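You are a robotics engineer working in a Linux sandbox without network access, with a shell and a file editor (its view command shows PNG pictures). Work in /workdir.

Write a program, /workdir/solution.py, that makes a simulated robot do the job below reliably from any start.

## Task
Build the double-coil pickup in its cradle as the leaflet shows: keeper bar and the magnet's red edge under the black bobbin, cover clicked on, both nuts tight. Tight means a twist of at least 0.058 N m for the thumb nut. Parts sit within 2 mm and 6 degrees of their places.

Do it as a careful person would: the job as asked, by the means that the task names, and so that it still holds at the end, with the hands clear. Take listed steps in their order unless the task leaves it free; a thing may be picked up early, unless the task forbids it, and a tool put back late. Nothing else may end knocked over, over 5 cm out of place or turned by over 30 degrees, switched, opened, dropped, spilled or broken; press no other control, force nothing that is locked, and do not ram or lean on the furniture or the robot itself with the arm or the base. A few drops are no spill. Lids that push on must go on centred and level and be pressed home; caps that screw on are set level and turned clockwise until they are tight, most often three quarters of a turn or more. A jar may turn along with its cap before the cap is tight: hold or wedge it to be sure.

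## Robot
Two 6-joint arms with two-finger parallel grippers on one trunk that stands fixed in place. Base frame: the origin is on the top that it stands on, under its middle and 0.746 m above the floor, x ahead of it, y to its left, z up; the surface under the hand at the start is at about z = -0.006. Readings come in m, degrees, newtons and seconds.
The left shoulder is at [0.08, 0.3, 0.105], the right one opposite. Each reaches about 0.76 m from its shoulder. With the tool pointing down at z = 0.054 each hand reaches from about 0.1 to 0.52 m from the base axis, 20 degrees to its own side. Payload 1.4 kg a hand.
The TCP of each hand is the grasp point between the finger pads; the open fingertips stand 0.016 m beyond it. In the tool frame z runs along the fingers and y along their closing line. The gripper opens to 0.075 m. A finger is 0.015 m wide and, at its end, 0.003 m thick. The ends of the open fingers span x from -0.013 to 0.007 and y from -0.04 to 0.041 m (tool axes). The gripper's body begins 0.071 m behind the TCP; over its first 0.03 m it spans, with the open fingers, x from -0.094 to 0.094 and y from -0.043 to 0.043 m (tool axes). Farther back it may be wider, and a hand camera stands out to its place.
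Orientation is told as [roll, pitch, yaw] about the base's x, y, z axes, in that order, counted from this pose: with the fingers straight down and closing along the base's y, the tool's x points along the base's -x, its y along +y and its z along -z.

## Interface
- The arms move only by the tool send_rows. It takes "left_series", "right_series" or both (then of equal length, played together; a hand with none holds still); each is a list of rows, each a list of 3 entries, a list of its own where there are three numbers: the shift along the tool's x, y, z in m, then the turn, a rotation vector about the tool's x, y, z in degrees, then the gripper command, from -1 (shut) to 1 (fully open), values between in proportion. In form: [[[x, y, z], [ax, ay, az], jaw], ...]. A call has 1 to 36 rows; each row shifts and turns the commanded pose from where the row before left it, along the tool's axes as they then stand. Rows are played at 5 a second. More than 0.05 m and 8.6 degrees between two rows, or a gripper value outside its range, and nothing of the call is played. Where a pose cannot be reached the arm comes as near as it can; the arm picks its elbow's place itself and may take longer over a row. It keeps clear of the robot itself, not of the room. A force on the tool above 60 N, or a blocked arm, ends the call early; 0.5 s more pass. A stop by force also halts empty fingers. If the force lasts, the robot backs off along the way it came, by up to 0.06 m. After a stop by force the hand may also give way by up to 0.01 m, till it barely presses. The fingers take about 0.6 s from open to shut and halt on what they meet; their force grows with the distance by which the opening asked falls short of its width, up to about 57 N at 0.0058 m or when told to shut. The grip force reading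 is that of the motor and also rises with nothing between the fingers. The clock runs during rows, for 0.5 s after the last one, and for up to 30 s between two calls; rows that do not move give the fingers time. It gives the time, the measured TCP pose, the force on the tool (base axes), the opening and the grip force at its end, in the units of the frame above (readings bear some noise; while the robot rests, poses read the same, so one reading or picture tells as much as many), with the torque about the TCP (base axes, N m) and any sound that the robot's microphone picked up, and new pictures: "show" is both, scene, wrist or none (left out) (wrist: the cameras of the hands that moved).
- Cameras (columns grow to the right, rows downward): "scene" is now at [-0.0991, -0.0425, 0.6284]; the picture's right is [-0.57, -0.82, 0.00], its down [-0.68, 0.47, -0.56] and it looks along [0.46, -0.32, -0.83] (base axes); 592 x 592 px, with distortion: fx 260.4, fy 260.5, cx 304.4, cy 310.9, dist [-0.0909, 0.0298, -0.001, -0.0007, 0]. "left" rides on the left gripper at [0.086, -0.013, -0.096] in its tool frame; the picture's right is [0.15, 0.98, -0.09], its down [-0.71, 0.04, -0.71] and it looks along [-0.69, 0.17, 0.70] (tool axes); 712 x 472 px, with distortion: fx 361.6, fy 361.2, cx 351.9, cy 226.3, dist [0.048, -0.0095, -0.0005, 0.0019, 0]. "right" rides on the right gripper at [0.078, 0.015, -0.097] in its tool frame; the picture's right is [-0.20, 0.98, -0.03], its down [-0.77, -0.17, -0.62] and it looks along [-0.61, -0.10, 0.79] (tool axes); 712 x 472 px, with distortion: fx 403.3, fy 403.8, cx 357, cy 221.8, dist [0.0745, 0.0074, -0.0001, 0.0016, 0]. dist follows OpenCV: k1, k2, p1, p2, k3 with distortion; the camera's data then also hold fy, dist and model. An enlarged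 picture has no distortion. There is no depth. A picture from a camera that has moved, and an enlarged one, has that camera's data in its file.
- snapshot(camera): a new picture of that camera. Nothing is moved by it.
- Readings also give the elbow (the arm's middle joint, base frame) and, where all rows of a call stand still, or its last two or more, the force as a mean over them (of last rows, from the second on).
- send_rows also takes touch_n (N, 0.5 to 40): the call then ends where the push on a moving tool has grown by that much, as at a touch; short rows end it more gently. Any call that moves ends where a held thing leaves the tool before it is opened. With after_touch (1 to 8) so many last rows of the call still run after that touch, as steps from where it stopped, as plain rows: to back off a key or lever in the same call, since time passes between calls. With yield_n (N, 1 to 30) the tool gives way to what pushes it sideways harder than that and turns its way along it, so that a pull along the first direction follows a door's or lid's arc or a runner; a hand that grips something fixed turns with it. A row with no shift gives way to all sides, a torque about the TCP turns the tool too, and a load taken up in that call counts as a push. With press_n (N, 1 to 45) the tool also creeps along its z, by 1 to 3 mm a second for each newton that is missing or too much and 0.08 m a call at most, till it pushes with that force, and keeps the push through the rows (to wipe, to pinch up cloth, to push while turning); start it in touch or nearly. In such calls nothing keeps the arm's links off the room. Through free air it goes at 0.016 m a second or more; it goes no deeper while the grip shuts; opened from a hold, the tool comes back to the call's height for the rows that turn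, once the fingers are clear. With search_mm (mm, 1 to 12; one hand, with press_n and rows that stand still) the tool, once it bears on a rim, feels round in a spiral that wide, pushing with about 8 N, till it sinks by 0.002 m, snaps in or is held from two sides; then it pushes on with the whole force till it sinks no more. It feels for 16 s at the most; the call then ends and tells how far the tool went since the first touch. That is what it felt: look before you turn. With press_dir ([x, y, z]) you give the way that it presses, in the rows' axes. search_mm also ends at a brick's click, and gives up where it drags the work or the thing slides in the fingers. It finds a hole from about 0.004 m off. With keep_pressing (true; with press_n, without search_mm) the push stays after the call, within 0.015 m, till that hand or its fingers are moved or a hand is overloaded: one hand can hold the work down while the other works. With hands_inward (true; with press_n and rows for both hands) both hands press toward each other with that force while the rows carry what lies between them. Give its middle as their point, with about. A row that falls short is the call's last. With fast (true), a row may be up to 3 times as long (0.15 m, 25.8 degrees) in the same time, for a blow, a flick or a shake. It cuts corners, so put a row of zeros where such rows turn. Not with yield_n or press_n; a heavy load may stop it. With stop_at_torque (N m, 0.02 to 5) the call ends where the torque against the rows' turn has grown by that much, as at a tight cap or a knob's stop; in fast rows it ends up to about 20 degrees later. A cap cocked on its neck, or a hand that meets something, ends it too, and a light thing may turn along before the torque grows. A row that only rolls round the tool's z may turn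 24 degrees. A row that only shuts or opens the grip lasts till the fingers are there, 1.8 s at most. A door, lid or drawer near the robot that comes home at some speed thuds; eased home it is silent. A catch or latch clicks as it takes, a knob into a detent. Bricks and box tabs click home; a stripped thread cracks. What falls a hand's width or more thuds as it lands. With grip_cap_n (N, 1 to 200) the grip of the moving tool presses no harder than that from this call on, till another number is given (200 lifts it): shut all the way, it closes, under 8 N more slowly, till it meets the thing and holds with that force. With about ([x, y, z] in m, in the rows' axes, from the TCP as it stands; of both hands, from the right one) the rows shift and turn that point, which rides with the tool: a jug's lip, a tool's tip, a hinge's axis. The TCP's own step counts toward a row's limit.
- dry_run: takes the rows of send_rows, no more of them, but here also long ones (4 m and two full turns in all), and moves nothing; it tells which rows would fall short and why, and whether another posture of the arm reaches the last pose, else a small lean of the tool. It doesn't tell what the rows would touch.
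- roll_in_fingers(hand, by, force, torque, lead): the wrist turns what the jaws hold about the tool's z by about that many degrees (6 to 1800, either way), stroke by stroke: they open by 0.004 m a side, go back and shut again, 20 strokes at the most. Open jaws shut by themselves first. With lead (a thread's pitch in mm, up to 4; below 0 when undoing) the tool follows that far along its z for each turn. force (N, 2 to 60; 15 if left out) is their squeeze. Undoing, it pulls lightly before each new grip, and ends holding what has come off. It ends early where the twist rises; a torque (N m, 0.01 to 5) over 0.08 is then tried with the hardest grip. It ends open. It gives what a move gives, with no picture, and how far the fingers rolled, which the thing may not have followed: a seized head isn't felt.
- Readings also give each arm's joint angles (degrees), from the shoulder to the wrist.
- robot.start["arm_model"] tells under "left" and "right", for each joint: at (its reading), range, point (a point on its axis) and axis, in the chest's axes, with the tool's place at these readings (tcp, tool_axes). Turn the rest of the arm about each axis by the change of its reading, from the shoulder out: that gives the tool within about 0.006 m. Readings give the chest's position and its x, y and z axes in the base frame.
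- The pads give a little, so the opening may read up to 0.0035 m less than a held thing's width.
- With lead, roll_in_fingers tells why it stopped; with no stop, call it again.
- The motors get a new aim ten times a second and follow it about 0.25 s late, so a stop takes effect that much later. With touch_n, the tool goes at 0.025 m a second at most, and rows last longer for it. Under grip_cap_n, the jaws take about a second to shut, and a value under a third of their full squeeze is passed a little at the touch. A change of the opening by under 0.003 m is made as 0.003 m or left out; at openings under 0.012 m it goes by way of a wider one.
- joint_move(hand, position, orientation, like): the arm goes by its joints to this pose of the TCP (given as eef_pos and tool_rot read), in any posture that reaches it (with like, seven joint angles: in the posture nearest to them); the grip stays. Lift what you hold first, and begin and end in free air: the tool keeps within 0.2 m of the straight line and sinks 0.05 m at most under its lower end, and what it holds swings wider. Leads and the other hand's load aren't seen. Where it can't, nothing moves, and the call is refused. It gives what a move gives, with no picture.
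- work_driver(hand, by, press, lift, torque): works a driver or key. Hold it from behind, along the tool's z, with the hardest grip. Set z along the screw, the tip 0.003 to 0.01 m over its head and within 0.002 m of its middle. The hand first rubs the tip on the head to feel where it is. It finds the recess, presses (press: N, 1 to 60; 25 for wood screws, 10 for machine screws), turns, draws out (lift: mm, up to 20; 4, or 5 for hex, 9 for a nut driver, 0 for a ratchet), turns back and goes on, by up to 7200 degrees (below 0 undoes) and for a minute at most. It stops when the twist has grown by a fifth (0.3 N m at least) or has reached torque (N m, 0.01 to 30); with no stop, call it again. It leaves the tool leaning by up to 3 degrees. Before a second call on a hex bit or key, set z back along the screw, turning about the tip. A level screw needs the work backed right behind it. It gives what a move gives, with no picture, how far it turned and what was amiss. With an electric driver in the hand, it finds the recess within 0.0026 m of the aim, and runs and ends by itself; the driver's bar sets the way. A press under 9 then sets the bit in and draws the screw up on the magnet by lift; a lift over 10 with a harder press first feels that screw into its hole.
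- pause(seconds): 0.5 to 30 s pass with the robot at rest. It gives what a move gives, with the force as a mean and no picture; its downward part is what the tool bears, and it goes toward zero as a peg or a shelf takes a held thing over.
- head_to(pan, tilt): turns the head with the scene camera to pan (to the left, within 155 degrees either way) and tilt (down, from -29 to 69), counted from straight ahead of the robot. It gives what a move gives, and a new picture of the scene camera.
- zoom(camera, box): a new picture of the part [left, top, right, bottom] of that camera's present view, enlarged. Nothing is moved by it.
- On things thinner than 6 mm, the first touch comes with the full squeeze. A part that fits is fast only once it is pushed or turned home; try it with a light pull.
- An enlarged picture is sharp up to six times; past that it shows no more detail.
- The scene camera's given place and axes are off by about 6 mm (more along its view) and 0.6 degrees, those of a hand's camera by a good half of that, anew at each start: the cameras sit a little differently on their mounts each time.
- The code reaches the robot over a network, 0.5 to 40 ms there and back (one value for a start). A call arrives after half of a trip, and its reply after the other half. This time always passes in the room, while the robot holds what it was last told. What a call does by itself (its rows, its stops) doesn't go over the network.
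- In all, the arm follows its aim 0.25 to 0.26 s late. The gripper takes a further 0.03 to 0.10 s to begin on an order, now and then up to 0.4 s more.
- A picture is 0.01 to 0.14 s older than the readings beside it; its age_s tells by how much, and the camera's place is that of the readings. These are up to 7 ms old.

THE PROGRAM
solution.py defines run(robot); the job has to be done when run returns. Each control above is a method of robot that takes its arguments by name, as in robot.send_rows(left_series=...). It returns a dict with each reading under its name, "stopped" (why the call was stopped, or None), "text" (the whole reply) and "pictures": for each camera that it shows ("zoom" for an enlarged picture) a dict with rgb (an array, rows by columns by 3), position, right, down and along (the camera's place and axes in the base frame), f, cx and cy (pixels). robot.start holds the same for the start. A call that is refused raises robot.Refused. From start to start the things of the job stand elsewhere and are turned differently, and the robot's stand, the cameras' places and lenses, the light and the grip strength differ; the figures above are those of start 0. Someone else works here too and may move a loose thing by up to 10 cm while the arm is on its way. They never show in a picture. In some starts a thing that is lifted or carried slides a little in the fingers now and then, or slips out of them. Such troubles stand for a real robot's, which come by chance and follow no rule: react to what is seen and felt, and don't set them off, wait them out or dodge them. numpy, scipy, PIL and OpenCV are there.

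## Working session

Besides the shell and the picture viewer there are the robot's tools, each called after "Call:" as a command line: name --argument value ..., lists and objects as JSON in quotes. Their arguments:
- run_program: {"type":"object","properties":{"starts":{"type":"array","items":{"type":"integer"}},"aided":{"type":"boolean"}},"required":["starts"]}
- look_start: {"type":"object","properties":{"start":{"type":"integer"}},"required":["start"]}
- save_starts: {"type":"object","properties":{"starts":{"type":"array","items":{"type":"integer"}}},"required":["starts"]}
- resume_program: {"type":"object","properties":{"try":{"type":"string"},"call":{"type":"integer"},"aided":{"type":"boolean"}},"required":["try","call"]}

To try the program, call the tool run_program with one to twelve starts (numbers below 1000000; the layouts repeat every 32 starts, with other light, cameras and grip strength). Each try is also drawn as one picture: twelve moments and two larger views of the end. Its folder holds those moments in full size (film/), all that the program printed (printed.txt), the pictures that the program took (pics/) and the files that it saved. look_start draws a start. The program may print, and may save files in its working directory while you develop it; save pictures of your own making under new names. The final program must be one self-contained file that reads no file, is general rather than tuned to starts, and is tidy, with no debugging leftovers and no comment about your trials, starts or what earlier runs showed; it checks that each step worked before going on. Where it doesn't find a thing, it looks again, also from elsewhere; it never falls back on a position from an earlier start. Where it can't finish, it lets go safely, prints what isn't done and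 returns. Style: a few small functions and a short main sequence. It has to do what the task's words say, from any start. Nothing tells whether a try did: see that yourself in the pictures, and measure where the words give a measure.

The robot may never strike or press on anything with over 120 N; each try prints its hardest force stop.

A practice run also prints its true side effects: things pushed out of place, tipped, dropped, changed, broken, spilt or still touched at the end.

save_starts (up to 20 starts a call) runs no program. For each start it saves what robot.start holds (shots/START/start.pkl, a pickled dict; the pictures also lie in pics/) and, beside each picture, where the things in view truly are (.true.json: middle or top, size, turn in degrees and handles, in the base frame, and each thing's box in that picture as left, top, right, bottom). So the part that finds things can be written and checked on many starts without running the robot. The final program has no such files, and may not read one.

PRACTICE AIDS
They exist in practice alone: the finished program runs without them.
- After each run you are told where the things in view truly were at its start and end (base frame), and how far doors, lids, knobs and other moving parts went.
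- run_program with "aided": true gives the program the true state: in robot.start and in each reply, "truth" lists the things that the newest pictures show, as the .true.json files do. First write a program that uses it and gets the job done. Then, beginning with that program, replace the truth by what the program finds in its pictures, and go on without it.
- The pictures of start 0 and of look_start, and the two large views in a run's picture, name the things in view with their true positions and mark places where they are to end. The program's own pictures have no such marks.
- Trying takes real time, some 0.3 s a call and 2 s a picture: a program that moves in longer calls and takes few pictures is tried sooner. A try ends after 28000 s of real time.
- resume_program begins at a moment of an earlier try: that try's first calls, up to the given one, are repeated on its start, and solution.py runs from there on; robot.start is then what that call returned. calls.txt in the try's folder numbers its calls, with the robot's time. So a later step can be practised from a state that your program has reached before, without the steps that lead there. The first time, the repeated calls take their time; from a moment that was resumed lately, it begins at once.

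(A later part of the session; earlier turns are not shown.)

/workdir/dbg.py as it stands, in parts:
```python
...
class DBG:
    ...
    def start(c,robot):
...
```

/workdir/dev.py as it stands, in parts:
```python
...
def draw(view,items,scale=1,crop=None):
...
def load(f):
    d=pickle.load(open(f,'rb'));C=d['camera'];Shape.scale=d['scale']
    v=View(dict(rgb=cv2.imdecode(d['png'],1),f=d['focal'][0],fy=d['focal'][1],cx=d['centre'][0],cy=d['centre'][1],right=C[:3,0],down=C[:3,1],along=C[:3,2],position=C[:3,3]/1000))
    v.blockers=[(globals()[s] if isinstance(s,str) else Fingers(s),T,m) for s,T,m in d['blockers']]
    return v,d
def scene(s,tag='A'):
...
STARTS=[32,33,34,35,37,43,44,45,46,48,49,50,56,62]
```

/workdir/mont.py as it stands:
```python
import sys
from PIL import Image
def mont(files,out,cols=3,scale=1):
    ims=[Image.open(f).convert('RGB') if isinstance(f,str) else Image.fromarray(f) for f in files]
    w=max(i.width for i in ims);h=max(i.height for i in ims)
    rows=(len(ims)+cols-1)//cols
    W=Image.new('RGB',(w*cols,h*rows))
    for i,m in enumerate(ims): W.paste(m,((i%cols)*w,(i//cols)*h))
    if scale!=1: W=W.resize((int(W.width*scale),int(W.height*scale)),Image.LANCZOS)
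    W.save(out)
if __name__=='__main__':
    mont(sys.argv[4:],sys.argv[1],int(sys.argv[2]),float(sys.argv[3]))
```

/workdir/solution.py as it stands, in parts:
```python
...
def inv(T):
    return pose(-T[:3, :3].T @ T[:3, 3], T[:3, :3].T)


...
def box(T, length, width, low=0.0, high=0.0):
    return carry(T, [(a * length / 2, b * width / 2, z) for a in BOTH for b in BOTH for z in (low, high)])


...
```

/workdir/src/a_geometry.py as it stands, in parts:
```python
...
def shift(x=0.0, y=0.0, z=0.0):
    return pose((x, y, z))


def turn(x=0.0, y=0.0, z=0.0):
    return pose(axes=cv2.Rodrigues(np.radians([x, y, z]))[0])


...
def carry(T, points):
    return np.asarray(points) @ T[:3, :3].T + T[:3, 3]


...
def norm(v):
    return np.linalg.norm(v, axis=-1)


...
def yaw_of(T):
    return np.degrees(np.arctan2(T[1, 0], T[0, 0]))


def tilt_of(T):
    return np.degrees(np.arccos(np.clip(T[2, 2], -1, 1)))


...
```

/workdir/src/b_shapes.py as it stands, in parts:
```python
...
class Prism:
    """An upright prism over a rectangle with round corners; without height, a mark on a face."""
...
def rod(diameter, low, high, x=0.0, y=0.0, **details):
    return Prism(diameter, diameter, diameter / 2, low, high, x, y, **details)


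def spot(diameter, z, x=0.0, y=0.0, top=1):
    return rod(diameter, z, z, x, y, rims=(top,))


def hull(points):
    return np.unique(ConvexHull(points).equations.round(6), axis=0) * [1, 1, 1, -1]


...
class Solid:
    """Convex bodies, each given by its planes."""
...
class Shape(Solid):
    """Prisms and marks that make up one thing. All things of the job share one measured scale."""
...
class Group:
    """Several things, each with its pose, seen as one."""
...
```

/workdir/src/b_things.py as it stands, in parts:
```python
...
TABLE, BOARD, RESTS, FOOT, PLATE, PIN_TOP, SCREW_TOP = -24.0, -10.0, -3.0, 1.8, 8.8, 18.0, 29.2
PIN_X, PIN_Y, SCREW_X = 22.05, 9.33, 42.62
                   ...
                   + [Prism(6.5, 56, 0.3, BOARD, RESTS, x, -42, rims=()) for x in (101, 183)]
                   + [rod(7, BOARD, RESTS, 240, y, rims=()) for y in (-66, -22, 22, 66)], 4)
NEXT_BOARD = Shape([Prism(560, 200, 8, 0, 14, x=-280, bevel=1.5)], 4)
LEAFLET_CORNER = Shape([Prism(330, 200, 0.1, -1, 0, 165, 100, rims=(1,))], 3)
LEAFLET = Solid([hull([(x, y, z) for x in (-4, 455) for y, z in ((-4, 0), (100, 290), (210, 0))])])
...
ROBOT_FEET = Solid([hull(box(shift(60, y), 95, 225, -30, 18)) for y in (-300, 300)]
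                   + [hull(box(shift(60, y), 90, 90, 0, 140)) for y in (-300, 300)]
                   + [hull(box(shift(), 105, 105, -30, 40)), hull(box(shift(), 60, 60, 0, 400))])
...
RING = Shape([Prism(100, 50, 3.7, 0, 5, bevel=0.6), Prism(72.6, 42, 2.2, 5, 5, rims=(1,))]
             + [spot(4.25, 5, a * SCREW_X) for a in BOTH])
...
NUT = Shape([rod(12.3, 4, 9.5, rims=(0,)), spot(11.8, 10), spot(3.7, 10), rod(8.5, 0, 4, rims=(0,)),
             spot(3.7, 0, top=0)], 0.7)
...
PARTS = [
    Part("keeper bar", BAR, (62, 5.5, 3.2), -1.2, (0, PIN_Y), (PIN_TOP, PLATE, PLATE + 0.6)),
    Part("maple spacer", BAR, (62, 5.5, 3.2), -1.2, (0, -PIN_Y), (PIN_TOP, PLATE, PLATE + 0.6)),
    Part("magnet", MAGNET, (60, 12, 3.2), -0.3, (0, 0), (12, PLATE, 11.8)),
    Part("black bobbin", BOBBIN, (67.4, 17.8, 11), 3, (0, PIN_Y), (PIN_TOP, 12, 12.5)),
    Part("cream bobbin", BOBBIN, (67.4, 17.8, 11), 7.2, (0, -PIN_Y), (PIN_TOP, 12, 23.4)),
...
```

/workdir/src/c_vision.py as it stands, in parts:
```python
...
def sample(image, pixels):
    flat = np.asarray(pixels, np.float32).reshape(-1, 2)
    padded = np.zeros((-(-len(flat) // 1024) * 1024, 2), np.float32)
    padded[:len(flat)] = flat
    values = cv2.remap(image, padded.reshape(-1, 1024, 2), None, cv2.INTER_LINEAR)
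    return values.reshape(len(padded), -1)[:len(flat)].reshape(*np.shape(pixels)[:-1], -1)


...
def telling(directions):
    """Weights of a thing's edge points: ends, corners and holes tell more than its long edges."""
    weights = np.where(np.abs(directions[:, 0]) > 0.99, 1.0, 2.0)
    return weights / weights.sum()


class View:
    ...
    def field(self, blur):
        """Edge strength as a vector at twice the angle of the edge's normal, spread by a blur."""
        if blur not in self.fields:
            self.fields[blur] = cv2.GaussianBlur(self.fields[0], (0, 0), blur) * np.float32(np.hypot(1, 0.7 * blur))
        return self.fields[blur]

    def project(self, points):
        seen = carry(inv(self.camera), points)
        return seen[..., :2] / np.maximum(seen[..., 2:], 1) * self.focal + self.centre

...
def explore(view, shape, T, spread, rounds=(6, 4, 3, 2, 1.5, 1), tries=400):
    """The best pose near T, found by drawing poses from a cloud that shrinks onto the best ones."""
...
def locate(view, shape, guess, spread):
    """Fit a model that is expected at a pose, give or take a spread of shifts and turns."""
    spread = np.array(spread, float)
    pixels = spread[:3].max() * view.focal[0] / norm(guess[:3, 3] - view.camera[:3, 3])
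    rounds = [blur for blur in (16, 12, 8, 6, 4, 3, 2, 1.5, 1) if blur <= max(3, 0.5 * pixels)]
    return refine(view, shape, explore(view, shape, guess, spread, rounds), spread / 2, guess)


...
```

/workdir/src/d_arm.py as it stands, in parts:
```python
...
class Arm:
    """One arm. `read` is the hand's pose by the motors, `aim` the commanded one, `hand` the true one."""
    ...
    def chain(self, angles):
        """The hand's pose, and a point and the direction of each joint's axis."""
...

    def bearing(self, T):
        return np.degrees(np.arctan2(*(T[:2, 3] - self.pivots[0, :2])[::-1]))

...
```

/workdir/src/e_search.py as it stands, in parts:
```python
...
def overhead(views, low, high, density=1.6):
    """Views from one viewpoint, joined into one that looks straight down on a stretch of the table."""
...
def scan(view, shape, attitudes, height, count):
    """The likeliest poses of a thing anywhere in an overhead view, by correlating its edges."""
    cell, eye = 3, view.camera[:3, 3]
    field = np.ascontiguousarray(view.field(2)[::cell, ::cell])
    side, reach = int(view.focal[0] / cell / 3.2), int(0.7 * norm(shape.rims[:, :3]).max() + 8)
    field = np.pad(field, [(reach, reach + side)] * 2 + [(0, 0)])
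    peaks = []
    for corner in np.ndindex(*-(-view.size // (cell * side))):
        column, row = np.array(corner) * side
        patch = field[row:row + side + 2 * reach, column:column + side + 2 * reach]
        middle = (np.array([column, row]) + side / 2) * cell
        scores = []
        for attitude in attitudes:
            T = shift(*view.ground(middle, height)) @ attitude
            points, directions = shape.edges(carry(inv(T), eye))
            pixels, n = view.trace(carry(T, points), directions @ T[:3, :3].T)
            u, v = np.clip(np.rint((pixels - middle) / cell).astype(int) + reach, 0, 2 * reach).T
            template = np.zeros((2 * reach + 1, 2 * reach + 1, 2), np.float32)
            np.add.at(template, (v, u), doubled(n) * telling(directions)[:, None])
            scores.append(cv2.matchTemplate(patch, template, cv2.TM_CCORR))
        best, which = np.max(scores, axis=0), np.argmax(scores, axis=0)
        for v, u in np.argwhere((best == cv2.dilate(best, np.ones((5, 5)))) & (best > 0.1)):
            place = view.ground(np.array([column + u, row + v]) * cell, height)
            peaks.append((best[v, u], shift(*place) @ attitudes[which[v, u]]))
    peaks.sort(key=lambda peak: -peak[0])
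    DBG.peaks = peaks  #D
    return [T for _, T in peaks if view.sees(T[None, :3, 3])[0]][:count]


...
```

View /workdir/tmp/a.png

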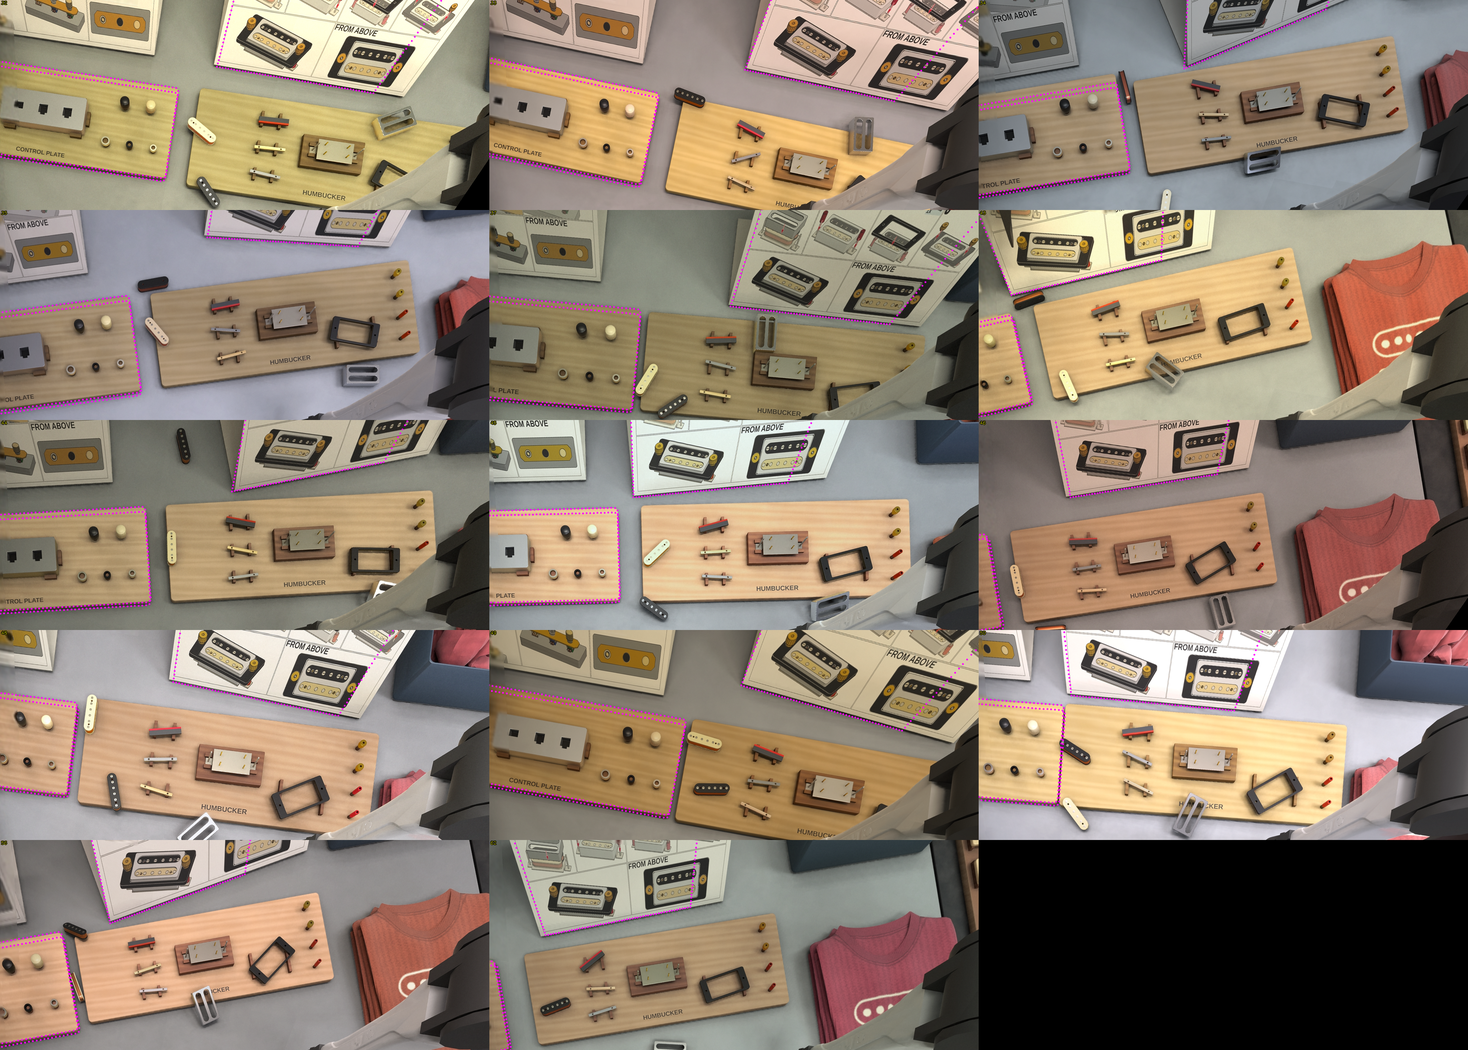

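```bash
cd /workdir && python3 - <<'E'
f='/workdir/src/b_things.py';s=open(f).read()
s=s.replace("rod(7, BOARD, RESTS, 240, y","rod(10, BOARD, RESTS, 240, y")
s=s.replace("Prism(560, 200, 8, 0, 14, x=-280, bevel=1.5)","Prism(560, 200, 8, 0, 14, bevel=1.5)")
s=s.replace("LEAFLET_CORNER = Shape([Prism(330, 200, 0.1, -1, 0, 165, 100, rims=(1,))], 3)","LEAFLET_CORNER = Group([(Shape([Prism(330, 200, 0.1, -1, 0, 165, 100, rims=(1,))], 3), turn(x=70))])")
open(f,'w').write(s)
E
cat > t2.py <<'E'
from dev import *
cr=pickle.load(open('tmp/cradles.pkl','rb'));rm=pickle.load(open('tmp/room.pkl','rb'))
K={'BAR':(PARTS[0],['steel keeper bar','maple spacer']),'MAGNET':(PARTS[2],['bar magnet']),'BOBBIN':(PARTS[3],['black bobbin','cream bobbin']),'COVER':(PARTS[5],['pickup cover']),'RING':(PARTS[8],['mounting ring']),'SLEEVE':(PARTS[6],['height sleeve']),'NUT':(PARTS[9],['thumb nut'])}
def colour(v,p,T):
    l,w,h=p.size*Shape.scale
    lines=[carry(T,np.linspace((-.3*l,y,z),(.3*l,y,z),15)) for y in(1.3-w/2,w/2-1.3) for z in(.7,h-.7)]
    return np.median(sample(v.lab,v.project(min(lines,key=lambda q:norm(q[7]-v.camera[:3,3])))),0)
res=[]
for s in [int(a) for a in sys.argv[2:]]:
    v,T=scene(s);C,Shape.scale=cr[s];G,nb,k,lf=rm[s];v.blockers=[(LEAFLET,lf,0),(LEAFLET,G@shift(-817,150),0)]
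    wood=np.median(sample(v.rgb,v.project(carry(C,[(x,y,BOARD) for x in range(-250,100,25) for y in(-70,45,80)]))),0)
    v.lab=cv2.cvtColor(np.clip(v.rgb*np.array([190,158,115])/wood/255,0,1).astype(np.float32),cv2.COLOR_RGB2Lab);lab=v.lab;v.lab=cv2.GaussianBlur(lab,(0,0),.7)
    for name,(p,names) in K.items():
        t=time.time();mid=shift(z=-p.size[2]/2*Shape.scale)
        faces=[np.eye(4)]+([turn(x=90)] if name=='BOBBIN' else [])
        tilts=[np.eye(4)]+([turn(z=yaw_of(C)+d)@turn(x=a)@turn(z=-yaw_of(C)-d) for d in(0,90,180,270) for a in(20,)] if name in('BOBBIN','COVER') else [])
        att=[q@turn(z=y)@f@mid for y in([0] if p.round else range(0,180,6)) for f in faces for q in(tilts if f[2,2]>.5 else tilts[:1])]
        c=scan(v,p.shape,att,C[2,3]-8+p.size[2]/2,12);t1=time.time()-t
        sc={id(T):q for q,T in DBG.peaks}
        for i,g in enumerate(c):
            vs=[g]+([g@turn(z=180)] if name=='MAGNET' else [g@inv(mid)@turn(x=180)@mid] if name=='BOBBIN' else [])
            f=max((locate(v,p.shape,h,[2.5,2.5,2.5,8,8,4] if name in('BOBBIN','COVER') else [2,2,2,2,2,3]) for h in vs),key=lambda f:f.share)
            m=v.project((f.T@inv(mid))[:3,3]);hit=[(n,u) for n in names for u in T.get(n,[]) if norm(v.project(np.array(u['centre'])*1000)-m)<32]
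            res.append(dict(s=s,name=name,rank=i,score=sc[id(g)],share=f.share,T=f.T,lab=colour(v,p,f.T),hit=hit,t=t1,n=sum(len(T.get(n,[])) for n in names)))
pickle.dump(res,open(f'tmp/res{sys.argv[1]}.pkl','wb'))
E
time (python3 t2.py 0 32 33 34 35 37 43 44 & python3 t2.py 1 45 46 48 49 50 56 62; wait)
cat > t3.py <<'E'
from dev import *
res=pickle.load(open('tmp/res0.pkl','rb'))+pickle.load(open('tmp/res1.pkl','rb'))
for name in('BAR','MAGNET','BOBBIN','COVER','RING','SLEEVE','NUT'):
    print(name,'t %.1f'%np.mean([r['t'] for r in res if r['name']==name]))
    for s in STARTS:
        rs=[r for r in res if r['s']==s and r['name']==name];best={}
        for r in sorted(rs,key=lambda r:r['share']):
            if r['hit']:best[str(r['hit'][0])]=r
        f=max([r for r in rs if not r['hit']],key=lambda r:r['share'])
        def d(r):return '#%d %.2f %.2f t%.0f %s'%(r['rank'],r['score'],r['share'],tilt_of(r['T']),','.join('%.0f'%x for x in r['lab']))
        if name in('BAR','BOBBIN','COVER') or s%4==0:print(' ',s,rs[0]['n'],' | '.join(r['hit'][0][0][:2]+'%d '%r['hit'][0][1]['tilt']+d(r) for r in best.values()),'|| F',d(f))
E
python3 t3.py
```

```text
BAR t 1.5
  32 2 ma0 #3 0.52 0.82 t1 85,0,28 || F #5 0.50 0.50 t0 23,2,6
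  33 2  || F #11 0.54 0.61 t1 23,18,28
  34 2  || F #1 0.57 0.61 t1 21,1,6
  35 2  || F #10 0.58 0.61 t1 33,3,9
  37 2  || F #6 0.55 0.54 t0 29,1,4
  43 2  || F #0 0.62 0.63 t1 42,24,39
  44 2  || F #0 0.58 0.50 t1 25,5,13
  45 2  || F #10 0.51 0.53 t0 24,1,6
  46 2  || F #11 0.50 0.49 t0 25,1,7
  48 2  || F #10 0.54 0.46 t0 31,-0,7
  49 2  || F #2 0.55 0.62 t0 33,23,34
  50 2  || F #1 0.60 0.60 t0 31,26,9
  56 2  || F #2 0.56 0.51 t0 18,8,13
  62 2  || F #7 0.55 0.52 t1 31,1,8
MAGNET t 1.5
  32 1 ba0 #0 0.69 0.93 t1 50,57,49 || F #5 0.52 0.73 t2 19,2,1
  44 1 ba0 #8 0.50 0.94 t1 30,-0,4 || F #7 0.51 0.71 t1 25,-1,2
  48 1  || F #10 0.49 0.64 t1 32,26,11
  56 1 ba0 #0 0.70 0.95 t0 38,41,33 || F #7 0.56 0.66 t0 68,-5,23
BOBBIN t 10.0
  32 2 cr0 #0 0.53 0.78 t2 86,6,8 | bl25 #2 0.51 0.94 t27 34,4,-3 || F #10 0.43 0.71 t88 68,8,7
  33 2 cr0 #1 0.57 0.74 t15 75,1,8 | bl0 #3 0.52 0.81 t1 16,3,-0 || F #0 0.58 0.62 t94 12,2,-5
  34 2 bl90 #2 0.50 0.65 t90 18,1,2 | cr0 #10 0.46 0.91 t7 94,-2,21 || F #11 0.46 0.75 t91 59,-1,7
  35 2 bl180 #7 0.52 0.66 t176 19,2,2 | cr0 #3 0.54 0.89 t0 88,5,25 || F #4 0.54 0.74 t91 65,4,9
  37 2 cr0 #4 0.51 0.83 t12 98,-7,23 | bl0 #0 0.56 0.94 t177 37,2,3 || F #2 0.52 0.62 t94 16,0,-1
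  43 2 bl90 #0 0.65 0.45 t101 17,1,4 || F #5 0.60 0.59 t95 43,-1,3
  44 2 bl0 #0 0.59 0.87 t1 10,1,3 | cr0 #1 0.56 0.86 t5 84,-3,32 || F #11 0.44 0.70 t89 56,-0,12
  45 2 cr0 #0 0.57 0.79 t9 79,-10,16 || F #6 0.55 0.60 t95 12,-1,-1
  46 2 bl90 #0 0.59 0.45 t159 45,31,37 | cr0 #2 0.51 0.88 t13 83,-1,31 || F #5 0.47 0.64 t89 61,4,13
  48 2 cr0 #0 0.55 0.75 t15 90,-11,24 | bl0 #1 0.50 0.96 t0 31,-2,5 || F #5 0.47 0.70 t162 43,-1,-3
  49 2 cr0 #1 0.59 0.80 t1 85,-2,19 | bl0 #0 0.62 0.85 t2 24,4,2 || F #2 0.57 0.64 t91 66,3,-2
  50 2 cr19 #1 0.55 0.86 t16 73,2,13 | bl0 #0 0.58 0.90 t3 17,3,1 || F #2 0.52 0.60 t165 27,3,-2
  56 2 cr90 #0 0.60 0.79 t90 69,-7,21 || F #1 0.55 0.63 t93 14,-0,0
  62 2 cr0 #9 0.57 0.89 t7 91,-5,31 | bl0 #0 0.63 0.93 t3 20,3,7 || F #4 0.57 0.60 t94 18,-2,2
COVER t 8.0
  32 1 pi0 #0 0.63 0.90 t0 56,4,3 || F #6 0.33 0.38 t16 22,4,-4
  33 1 pi0 #0 0.53 0.95 t0 42,4,-3 || F #7 0.32 0.42 t22 22,3,-3
  34 1 pi27 #0 0.48 0.87 t26 44,0,2 || F #8 0.35 0.44 t41 4,8,4
  35 1 pi0 #0 0.57 0.79 t4 73,2,5 || F #4 0.39 0.41 t26 19,22,14
  37 1 pi0 #1 0.47 0.78 t1 61,2,7 || F #9 0.32 0.58 t41 19,20,13
  43 1 pi0 #0 0.53 0.83 t1 53,-0,7 || F #7 0.35 0.67 t51 32,3,7
  44 1  || F #11 0.29 0.51 t42 25,22,11
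  45 1 pi28 #3 0.37 0.80 t28 48,-2,1 || F #6 0.34 0.56 t43 19,17,18
  46 1 pi0 #0 0.53 0.66 t22 61,-2,6 || F #2 0.40 0.46 t22 44,-2,4
  48 1 pi11 #0 0.50 0.66 t7 82,-5,5 || F #9 0.31 0.44 t15 43,-1,-3
  49 1 pi11 #0 0.55 0.84 t10 96,0,-2 || F #11 0.30 0.37 t36 17,7,16
  50 1 pi19 #1 0.47 0.79 t11 54,5,-2 || F #3 0.45 0.45 t11 47,5,21
  56 1 pi16 #0 0.48 0.75 t10 64,-3,7 || F #11 0.33 0.46 t50 21,14,15
  62 1 pi0 #0 0.56 0.44 t30 54,-3,6 || F #11 0.33 0.61 t53 13,19,7
RING t 1.9
  32 1  || F #6 0.32 0.43 t1 26,2,10
  44 1 mo0 #1 0.51 0.84 t0 26,0,4 || F #8 0.35 0.45 t1 26,-1,2
  48 1 mo0 #0 0.57 0.87 t0 26,-1,3 || F #2 0.48 0.46 t2 18,6,10
  56 1 mo0 #0 0.67 0.93 t1 17,-1,3 || F #2 0.49 0.40 t1 11,5,7
SLEEVE t 0.1
  32 1  || F #3 0.40 0.59 t0 34,5,-8
  44 2 he0 #0 0.54 0.87 t0 32,43,38 || F #3 0.39 0.60 t0 39,-0,4
  48 2 he0 #1 0.46 0.90 t0 43,58,35 | he0 #0 0.55 0.89 t0 40,55,32 || F #7 0.38 0.58 t0 52,7,22
  56 2 he0 #0 0.53 0.88 t0 33,35,27 | he0 #1 0.48 0.88 t0 31,34,26 || F #2 0.43 0.66 t0 32,14,26
NUT t 0.1
  32 0  || F #1 0.60 0.67 t1 83,6,9
  44 2 th0 #4 0.44 0.72 t0 43,2,40 | th0 #3 0.47 0.76 t0 43,2,41 || F #1 0.55 0.76 t0 31,5,13
  48 2 th0 #1 0.59 0.77 t0 49,5,50 | th0 #0 0.59 0.78 t0 46,5,48 || F #3 0.55 0.64 t0 62,-3,16
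  56 2 th0 #3 0.43 0.75 t0 37,0,33 | th0 #2 0.46 0.77 t0 39,-0,35 || F #11 0.34 0.54 t0 23,2,9
real	3m14.159s
user	6m24.662s
sys	0m0.757s
```

```bash
cd /workdir && python3 - <<'E'
f='/workdir/src/d_arm.py';s=open(f).read()
s=s.replace('''    def bearing(self, T):''','''    def bulk(self):
        hand, pivots, _ = self.chain(self.angles)
        knots = [box(shift(*point), 80, 80, -40, 40) for point in (*pivots[1:], carry(hand, (-70, 0, 90)))]
        return Solid([hull(np.vstack(pair)) for pair in zip(knots, knots[1:])])

    def bearing(self, T):''')
open(f,'w').write(s)
f='/workdir/src/e_search.py';s=open(f).read()
s=s.replace("view.field(2)[::cell, ::cell]","(view.field(2) - KK * cv2.GaussianBlur(view.field(2), (0, 0), SS))[::cell, ::cell]")
open(f,'w').write(s)
E
cat >> dev.py <<'E'
def prepared(s):
    v,T=scene(s);C,Shape.scale=pickle.load(open('/workdir/tmp/cradles.pkl','rb'))[s];G,nb,k,lf=pickle.load(open('/workdir/tmp/room.pkl','rb'))[s]
    class R:start=pickle.load(open('/workdir/shots/0/start.pkl','rb'))
    a=Arm(R,'right');a.angles=pickle.load(open(sorted(glob.glob(f'/workdir/runs/*_start{s}/dbg/*_A.pkl'))[0],'rb'))['angles']
    v.blockers=[(LEAFLET,lf,0),(LEAFLET,G@shift(-817,150),0),(ROBOT_FEET,np.eye(4),0),(a.bulk(),np.eye(4),0)]
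    return v,T,C
E
cat > t4.py <<'E'
import dev
from dev import *
K={'BAR':(PARTS[0],['steel keeper bar','maple spacer']),'MAGNET':(PARTS[2],['bar magnet']),'BOBBIN':(PARTS[3],['black bobbin','cream bobbin']),'NUT':(PARTS[9],['thumb nut'])}
V=[(0,6,2),(.8,6,2),(.8,10,4),(1,4,4)][int(sys.argv[1])::2];R={}
for s in STARTS:
    v,T,C=prepared(s)
    for var in V:
      dev.KK,dev.SS,w=var
      dev.telling=lambda d:(lambda x:x/x.sum())(np.where(np.abs(d[:,0])>.99,1,w))
      for name,(p,names) in K.items():
        mid=shift(z=-p.size[2]/2*Shape.scale)
        faces=[np.eye(4)]+([turn(x=90)] if name=='BOBBIN' else [])
        att=[turn(z=y)@f@mid for y in([0] if p.round else range(0,180,6)) for f in faces]
        c=scan(v,p.shape,att,C[2,3]-8+p.size[2]/2,99)
        m=v.project(np.array([(g@inv(mid))[:3,3] for g in c]))
        R.setdefault((var,name),[]).extend([(list(np.flatnonzero(norm(v.project(np.array(u['centre'])*1000)-m)<32))+[99])[0] for n in names for u in T.get(n,[])])
for k,r in R.items():print(k,' '.join(map(str,r)))
E
time (python3 t4.py 0 & python3 t4.py 1; wait)
```

```text
((0.8, 6, 2), 'BAR') 4 0 9 39 0 5 3 27 0 4 13 10 2 1 7 11 1 99 0 99 0 1 0 23 3 4 99 0
((0.8, 6, 2), 'MAGNET') 0 0 0 0 9 0 0 2 9 1 14 0 0 0
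((0.8, 6, 2), 'BOBBIN') 1 0 1 0 1 0 1 0 0 99 0 6 1 0 99 0 13 0 99 0 1 0 0 99 65 0 24 22
((0.8, 6, 2), 'NUT') 2 1 1 2 99 99 2 3 1 2 2 5 1 0 1 0 99 2 0 0 2 1 0
((1, 4, 4), 'BAR') 2 0 0 4 0 1 0 9 0 1 8 1 0 1 0 1 0 99 0 99 0 1 0 6 5 2 99 19
((1, 4, 4), 'MAGNET') 0 0 0 0 0 0 0 2 1 0 6 0 0 0
((1, 4, 4), 'BOBBIN') 0 1 0 1 1 0 9 0 0 99 0 4 1 0 99 6 16 0 99 0 1 0 0 99 99 0 40 38
((1, 4, 4), 'NUT') 2 1 0 1 99 99 0 1 0 1 0 1 1 0 1 0 99 1 0 0 1 1 0
((0, 6, 2), 'BAR') 35 3 11 66 28 87 65 72 25 30 56 30 34 12 42 44 25 99 15 99 21 36 15 56 50 64 99 45
((0, 6, 2), 'MAGNET') 0 0 0 0 48 4 3 3 23 21 6 0 0 0
((0, 6, 2), 'BOBBIN') 2 0 1 0 0 1 4 2 0 99 0 52 0 1 99 0 1 2 99 0 0 1 0 99 69 0 7 8
((0, 6, 2), 'NUT') 5 4 2 3 99 99 2 3 3 4 4 5 1 0 1 0 99 4 3 2 3 1 0
((0.8, 10, 4), 'BAR') 4 0 0 22 0 5 2 4 0 1 11 7 2 3 4 11 1 99 0 99 0 1 0 18 4 3 99 3
((0.8, 10, 4), 'MAGNET') 0 0 0 0 0 0 0 1 8 4 0 0 0 0
((0.8, 10, 4), 'BOBBIN') 0 1 1 0 2 0 1 0 0 99 0 9 1 0 99 0 5 0 99 0 0 1 0 99 40 0 15 7
((0.8, 10, 4), 'NUT') 4 3 1 3 99 99 2 3 3 4 4 5 1 0 1 0 99 4 3 1 2 1 0
real	3m55.453s
user	7m20.368s
sys	0m0.941s
```

```bash
cd /workdir && for s in 9 23; do ./L $s 'stroke|\] nut' 150 | tail -26 | sed 's/^\[[0-9]* //; s/stroke //' | paste - - | cut -c1-170; done; ./L 23 'SAVED|spent' 200; grep -E 'SAVED|gripped|SUNK' runs/017_start23/log.txt | cut -c1-40 | paste - - - - | head -12
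```

```text
342s] False -99.55 0.05 [1.6, -0.9, 2.1] [-0.1 -0.1 26.9] 19.6	346s] nut 20 [(0.044, 61.0), (0.021, -99.0)]
354s] False -99.23 0.05 [1.4, -0.1, 1.6] [0.4 -0.3 25.8] 20.8	358s] nut 20 [(0.044, -136.0), (0.021, -99.0)]
364s] False -99.64 0.05 [0.6, -1.5, 1.5] [-0.1 -0.1 26.] 19.4	369s] nut 20 [(0.043, 23.0), (0.021, -99.0)]
377s] True -36.91 -0.06 [-2.8, 0.0, 0.7] [0.7 0.5 26.1] 19.5	380s] nut 20 [(0.043, -102.0), (0.021, -99.0)]
384s] True 68.55 -0.05 [2.0, -0.1, 0.7] [0.3 1.4 26.7] 18.7	387s] nut 20 [(0.043, -104.0), (0.021, -99.0)]
391s] True 67.79 -0.1 [2.7, 0.9, 0.1] [-0.4 1.5 26.4] 20.1	394s] nut 20 [(0.043, -105.0), (0.021, -99.0)]
401s] False -18.61 0.14 [2.3, 0.3, 1.1] [0.2 0.8 26.2] 19.8	404s] nut 20 [(0.043, -106.0), (0.021, -100.0)]
410s] False -18.56 0.09 [-0.9, -0.5, 0.8] [0.2 0.2 26.9] 19.3	412s] nut 20 [(0.043, -107.0), (0.021, -100.0)]
419s] False -19.07 0.15 [3.8, -1.1, 1.9] [-0.7 0.5 27.] 19.4	421s] nut 30 [(0.043, -108.0), (0.021, -100.0)]
430s] False -18.34 0.23 [-3.1, -1.4, 0.5] [-0.1 -0.1 27.2] 26.4	432s] nut 30 [(0.043, -114.0), (0.021, -100.0)]
441s] False -18.31 0.14 [2.0, -0.6, 0.8] [0.2 0.7 26.5] 27.8	443s] nut 45 [(0.043, -118.0), (0.021, -100.0)]
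451s] False -17.94 0.23 [0.6, -0.8, -0.2] [-0. -0.5 27.8] 45.3	453s] nut 57 [(0.043, -151.0), (0.021, -100.0)]
460s] False -18.53 0.14 [0.2, -0.3, 0.2] [-0.1 0.1 27.5] 54.6	462s] nut 20 [(0.043, -169.0), (0.021, -100.0)]
385s] False -100.67 0.1 [3.3, -1.5, 4.2] [-1.6 -0.4 25.3] 20.5	389s] nut 20 [(0.039, 133.0), (0.017, -100.0)]
396s] False -100.34 0.05 [1.5, 0.3, 2.2] [-0.9 -1.1 24.6] 20.3	400s] nut 20 [(0.039, -61.0), (0.017, -99.0)]
408s] False -99.95 0.03 [1.5, -0.5, 3.5] [-0.5 -0.1 24.6] 18.7	413s] nut 20 [(0.038, 112.0), (0.017, -100.0)]
420s] False -100.6 0.04 [2.1, 0.1, 2.3] [-1.4 -1.3 22.1] 19.6	424s] nut 20 [(0.038, -24.0), (0.017, -99.0)]
436s] False -100.74 0.1 [2.8, -1.3, 1.2] [-2.1 -0.7 23.3] 17.9	440s] nut 20 [(0.038, -24.0), (0.017, -100.0)]
452s] False -100.78 0.08 [2.1, -0.2, 1.0] [-2.2 -1. 22.] 19.2	456s] nut 20 [(0.038, -59.0), (0.017, -99.0)]
464s] False -20.59 0.04 [2.3, 0.2, 3.4] [-0.6 -0.4 24.9] 18.4	467s] nut 20 [(0.038, -60.0), (0.017, -100.0)]
476s] False -20.8 0.06 [1.2, 0.5, 1.6] [-1.2 -0.9 24.6] 17.5	479s] nut 20 [(0.038, -60.0), (0.017, -100.0)]
488s] False -20.74 0.02 [0.9, 0.0, 4.8] [-0.9 -1.1 25.6] 18.9	490s] nut 30 [(0.038, -60.0), (0.017, -100.0)]
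499s] False -20.54 -0.01 [2.0, -0.5, 4.7] [-0.8 -0.3 24.5] 30.0	502s] nut 30 [(0.038, -60.0), (0.017, -100.0)]
511s] False -20.37 0.06 [1.0, 0.4, 3.8] [-0.4 -0.9 24.5] 30.7	514s] nut 45 [(0.038, -60.0), (0.017, -100.0)]
521s] False -20.53 -0.02 [-3.6, 0.4, 3.0] [-0.6 -1.1 26.] 43.4	524s] nut 57 [(0.038, -60.0), (0.017, -99.0)]
532s] False -20.65 0.05 [5.0, 1.0, 6.8] [-0.1 -0.3 25.7] 52.0	534s] nut 20 [(0.038, -61.0), (0.017, -100.0)]
[34 47s] SAVED left sleeve
[87 105s] SAVED right sleeve
[135 156s] SAVED mounting ring
[178 207s] SAVED left nut
[385 543s] spent {'send_rows': 714.5727214813232, 'head_to': 1.1734182834625244, 'zoom': 31.16009497642517, 'snapshot': 1.7583951950073242} 759.44
[35 57s] SAVED keeper bar	[44 68s] gripped 4.6 5.52 [-0.81  0.07 -	[74 99s] SUNK keeper bar True pecks 4	[79 103s] SAVED maple spacer
[89 116s] gripped 4.6 5.52 [ 0.3   0.7  	[105 134s] SUNK maple spacer True pecks 	[110 138s] SAVED magnet	[121 151s] gripped 11.1 12.04 [ 0.41 -0.
[139 171s] SUNK magnet True pecks 2	[144 175s] SAVED black bobbin	[154 189s] gripped 17.0 17.85 [-0.47 -0.	[167 205s] SUNK black bobbin True pecks 
[172 209s] SAVED cream bobbin	[188 229s] gripped 16.8 17.85 [-0.56  0.	[191 232s] gripped 16.6 17.85 [-0.71  0.	[206 250s] SUNK cream bobbin True pecks 
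[211 254s] SAVED cover	[221 266s] gripped 39.6 40.12 [-0.48  0.	[247 295s] SUNK cover False pecks 2	[274 329s] SAVED left sleeve
[299 361s] gripped 6.8 8.02 [ 0.89 -0.24	[318 384s] SUNK left sleeve True pecks 2	[323 388s] SAVED right sleeve	[354 425s] gripped 6.8 8.02 [ 0.1  -0.35
[374 448s] SUNK right sleeve True pecks 	[379 453s] SAVED mounting ring	[391 469s] gripped 49.4 50.15 [-0.01  0.	[411 497s] SUNK mounting ring True pecks
[416 501s] SAVED left nut	[436 528s] gripped 11.4 12.04 [ 1.1   0.	[439 531s] gripped 11.4 12.04 [ 1.37 -0.	[453 550s] SUNK left nut False pecks 2
```

```bash
cd /workdir && for s in 9 23; do ./L $s '\] nut' | sed 's/.*nut [0-9]* \[(//; s/), .*//' | tr '\n' '|'; echo; done; R=runs/018_start23; ./L 23 TEXT 200 | tail -4; awk '$1>=372 && $1<=381' $R/moves.txt | sed 's/  */ /g' | cut -c1-170; python3 mont.py tmp/a.png 6 .33 $(ls $R/dbg/*_nut.jpg | tail -12)
```

```text
0.045, 176.0|0.045, -24.0|0.045, 137.0|0.045, -62.0|0.044, 98.0|0.044, -99.0|0.044, 61.0|0.044, -136.0|0.043, 23.0|0.043, -102.0|0.043, -104.0|0.043, -105.0|0.043, -106.0|0.043, -107.0|0.043, -108.0|0.043, -114.0|0.043, -118.0|0.043, -151.0|0.043, -169.0|
0.042, -43.0|0.041, 120.0|0.041, -81.0|0.041, 83.0|0.041, -117.0|0.04, 47.0|0.04, -153.0|0.04, 11.0|0.039, 170.0|0.039, -25.0|0.039, 133.0|0.039, -61.0|0.038, 112.0|0.038, -24.0|0.038, -24.0|0.038, -59.0|0.038, -60.0|0.038, -60.0|0.038, -60.0|0.038, -60.0|0.038, -60.0|0.038, -60.0|0.038, -61.0|
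[36 52s] TEXT snapshot taken
[89 108s] TEXT snapshot taken
[180 212s] TEXT snapshot taken
372 r hand [ 262.9 -281.5 42.3 0.2 -0.2 25.3] lag [-6. 2.2 -5.7 -0.2 -0.2 -1.2] F [-2.3, 0.7, -0.5] w 22.1 0.0
373 r hand [ 263. -281.3 42.3 0.2 -0.3 25.2] lag [-5.9 2.5 -5.7 -0.2 -0.3 -1.3] F [-0.3, 1.0, 1.2] w 11.2 52.1
374 r hand [ 262.5 -281.7 41.2 -0.5 -1.4 -15.5] lag [-0.2 0.2 0.9 -0.7 -1.3 -0.6] F [5.0, 1.0, 6.8] w 11.1 52.0
375 r hand [ 256.6 -281.4 36.2 -0.4 -0.1 -15.9] lag [-6.2 0.5 -4.1 -0.4 -0. -1. ] F [0.5, -0.4, -0.5] w 22.1 0.0
376 r hand [ 256.9 -281.2 36.9 -0.4 0. 3.5] lag [-5.9 0.7 -5.7 -0.4 0. -1.6] F [-1.7, -0.7, -0.8] w 22.1 0.1
378 r hand [ 260.6 -282.1 40.3 -0.4 -0.2 4.2] lag [-6.2 0.2 -6.1 -0.6 -0.2 -1.7] F [-0.5, 0.0, -1.6] w 22.1 0.1
379 r hand [ 263. -281.4 41.8 0.1 -0.2 5. ] lag [-5.3 0.7 -5.7 -0.2 -0.3 -1.4] F [-1.0, 0.2, -0.8] w 22.1 0.1
380 r hand [ 262.7 -281.2 41.4 0.1 0.1 5.2] lag [-5.6 1. -6.1 -0.3 -0. -1.2] F [0.2, 0.1, 0.6] w 11.2 21.5
381 r hand [ 262.6 -281.3 41.4 0.1 0.1 5.2] lag [-5.7 0.9 -6.1 -0.3 -0. -1.2] F [-0.9, 0.3, -0.9] w 19.2 0.1
```

View /workdir/tmp/a.png

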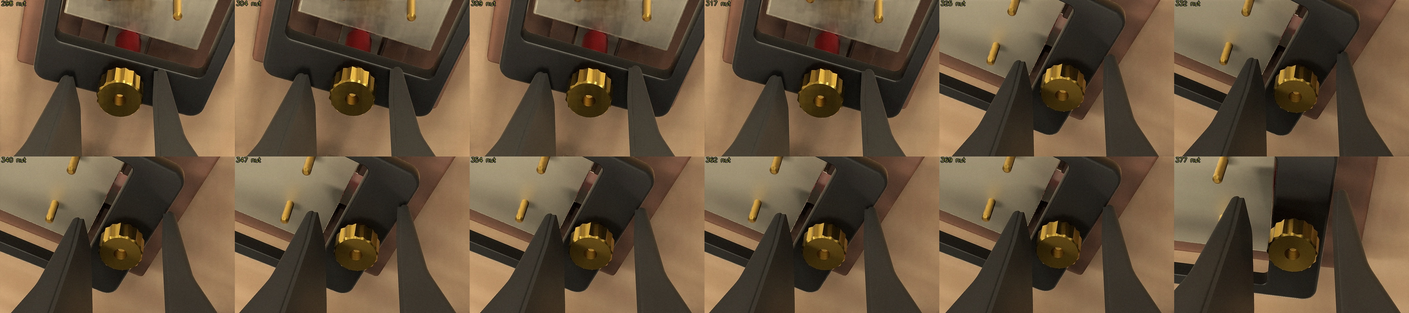

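```bash
cd /workdir && python3 - <<'E'
import pickle,glob
d=pickle.load(open(sorted(glob.glob('runs/018_start23/dbg/*_nut.pkl'))[-1],'rb'));print(d['truth']['thumb nut'],d['truth']['mounting ring'],d['truth']['pickup base plate'])
E
grep -h 'TEXT roll' runs/*/log.txt | cut -c1-330 | tail -8; grep -h 'TEXT send_rows' runs/018_start9/log.txt | cut -c1-300 | tail -3
```

```text
[{'name': 'thumb nut', 'centre': [0.267, -0.284, 0.043], 'size': [0.012, 0.012, 0.01], 'yaw': -61.0, 'tilt': 0, 'foot_top_z': [0.038, 0.048]}, {'name': 'thumb nut', 'centre': [0.288, -0.573, 0.019], 'size': [0.012, 0.012, 0.01], 'yaw': -99.0, 'tilt': 0, 'foot_top_z': [0.014, 0.024]}] [{'name': 'mounting ring', 'centre': [0.26, -0.325, 0.036], 'size': [0.1, 0.05, 0.005], 'yaw': 80.0, 'tilt': 0, 'foot_top_z': [0.033, 0.038]}] [{'name': 'pickup base plate', 'centre': [0.26, -0.326, 0.031], 'size': [0.095, 0.04, 0.029], 'yaw': -100.0, 'tilt': 0, 'foot_top_z': [0.017, 0.046]}]
[828 988s] TEXT roll_in_fingers fingers rolled: 92.0 | strokes: 4
[830 1058s] TEXT roll_in_fingers fingers rolled: 0.0 | strokes: 2 | stopped: the twist at the wrist rose to the torque asked for
[832 1111s] TEXT roll_in_fingers fingers rolled: 0.0 | strokes: 2 | stopped: the twist at the wrist rose to the torque asked for
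[834 1169s] TEXT roll_in_fingers fingers rolled: 0.0 | strokes: 2 | stopped: the twist at the wrist rose to the torque asked for
[283 377s] TEXT send_rows stopped in row 11 (right hand): the torque grew by the amount asked; the commanded pose is now the measured one
[289 384s] TEXT send_rows stopped in row 3 (right hand): the torque grew by the amount asked; the commanded pose is now the measured one
[295 391s] TEXT send_rows stopped in row 3 (right hand): the torque grew by the amount asked; the commanded pose is now the measured one
```

```bash
cd /workdir
cat > t1.py <<'E'
from dev import *
import re
for r in ('017_start9','017_start23','013_start9'):
    rows=[]
    for l in open(f'runs/{r}/moves.txt'):
        g=[np.array(x.replace(',',' ').split(),float) for x in re.findall(r'\[(.*?)\]',l)];rows.append(np.r_[int(l.split()[0]),g[0][:3],g[1][:3],g[2][2]])
    a=np.array(rows)[:330];dz=np.diff(a[:,3]);F=a[1:,7];xy=norm(np.diff(a[:,1:3],axis=0))
    print(r,'arrive',np.percentile(F[xy>60],[0,10,50,90,100]),'down',np.percentile(F[(dz<-1)&(xy<3)],[0,10,50,90,97]),'up',np.percentile(F[(dz>.5)&(xy<3)],[0,10,50,90,100]),'lag',np.percentile(a[1:,6][xy>60],[0,50,100]))
for s in (9,23):
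    prev=None;out=[]
    for f in sorted(glob.glob(f'runs/018_start{s}/dbg/*_nut.pkl')):
        v,d=load(f);c=d['cradle']@shift(-SCREW_X*Shape.scale,0,29*Shape.scale)
        p=v.project(c[:3,3]);r=int(5.5*v.focal[0]/norm(c[:3,3]-v.camera[:3,3]))
        g=v.lab[...,0];g=cv2.GaussianBlur(g,(0,0),2)-cv2.GaussianBlur(g,(0,0),8)
        gx=cv2.Sobel(cv2.GaussianBlur(v.lab[...,0],(0,0),2.5),-1,1,0)
        if prev is not None:out.append('%.2f/%.2f'%(cv2.matchTemplate(g,prev[0],cv2.TM_CCOEFF_NORMED).max(),cv2.matchTemplate(gx,prev[1],cv2.TM_CCOEFF_NORMED).max()))
        prev=[cv2.getRectSubPix(x,(2*r,2*r),tuple(p.tolist())) for x in(g,gx)]
    print(s,r,' '.join(out))
E
python3 t1.py
```

```text
017_start9 arrive [-2.5  -0.46  1.1   1.78  2.2 ] down [-2.9  -0.58  0.6   1.94  3.03] up [-2.2  -1.9  -1.15 -0.6   0.5 ] lag [-3.6 -1.5  0.6]
017_start23 arrive [-1.6  -1.02  0.75  1.6   1.8 ] down [-1.2   0.    0.7   1.66  2.6 ] up [-2.8  -1.74 -1.2   0.08  0.8 ] lag [-0.6  1.5  3.7]
013_start9 arrive [-0.6  -0.09  1.15  1.27  1.3 ] down [0.  0.5 1.  1.5 1.5] up [-2.   -1.49  0.7  22.28 31.1 ] lag [-1.9 -0.9  1.6]
9 72 0.91/0.91 0.91/0.92 0.94/0.94 0.94/0.95 0.79/0.79 0.94/0.94 0.81/0.82 0.96/0.96 0.54/0.59 0.96/0.96 0.43/0.41 0.98/0.97 0.98/0.97 0.99/0.99 0.70/0.66 0.87/0.84 0.44/0.37 0.46/0.38
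23 67 0.83/0.85 0.98/0.98 0.79/0.78 0.94/0.93 0.77/0.79 0.94/0.94 0.81/0.82 0.96/0.96 0.73/0.76 0.97/0.97 0.62/0.64 0.68/0.71 0.99/0.99 0.98/0.98 0.33/0.37 0.96/0.96 0.98/0.98 0.97/0.98 0.99/0.99 0.98/0.98 0.98/0.98 0.50/0.53
```

```bash
cd /workdir && sed -i 's/(view.field(2) - KK \* cv2.GaussianBlur(view.field(2), (0, 0), SS))/(view.field(2) - 0.9 * cv2.GaussianBlur(view.field(2), (0, 0), 5))/' src/e_search.py && sed -i 's/> 0.99, 1.0, 2.0)/> 0.99, 1.0, 4.0)/' src/c_vision.py && cat > t1.py <<'E'
from dev import *
ims=[]
NUT2=Shape([spot(11.9,10),spot(3.7,10),rod(12.3,4,9.5,rims=())],.5)
for s in (9,23):
    out=[]
    for f in sorted(glob.glob(f'runs/018_start{s}/dbg/*_nut.pkl')):
        v,d=load(f);k=Shape.scale;g=d['cradle']@shift(z=16.8*k)
        v.blockers.append((NUT,g@shift(-SCREW_X*k,0,7),2))
        r=locate(v,RING,g,[1.2,1.2,.3,.1,.1,.5]);v.blockers.pop()
        seat=r.T@shift(-SCREW_X*k,0,5*k)
        o=[]
        for sh in(NUT,NUT2):
            n=locate(v,sh,seat@shift(z=2),[.4,.4,2,.1,.1,.1]);p=carry(inv(seat),n.T[:3,3]);e=carry(inv(seat),v.camera[:3,3])-p-[0,0,8]
            o.append('%.1f'%(p[2]-e[2]*(p[:2]@e[:2])/(e[:2]@e[:2])))
        out.append('/'.join(o))
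        if len(out)%8==1:ims.append(draw(v,[(RING,r.T),(sh,n.T)]))
    print(s,' '.join(out))
mont(ims,'tmp/a.png',3,.6)
E
python3 t1.py
```

```text
9 2.6/2.2 1.9/1.5 1.5/1.4 1.0/0.9 1.2/1.9 0.6/1.0 0.1/0.0 0.5/0.2 -0.4/-0.5 -0.1/-0.3 -0.1/-0.4 0.2/0.2 0.4/0.4 0.5/0.2 0.6/0.2 0.5/0.4 0.6/0.6 0.6/0.3 0.9/0.6
23 3.6/3.7 3.3/3.1 3.4/2.9 3.1/2.5 2.5/2.5 2.2/1.9 1.8/1.6 1.5/1.4 1.1/1.0 0.7/0.7 0.3/0.2 0.1/0.2 -0.2/-0.3 0.0/-0.3 -0.0/-0.1 -0.4/-0.3 -0.3/-0.3 -0.2/-0.3 -0.2/-0.3 -0.2/-0.2 -0.3/-0.3 -0.3/-0.2 -0.2/-0.3
```

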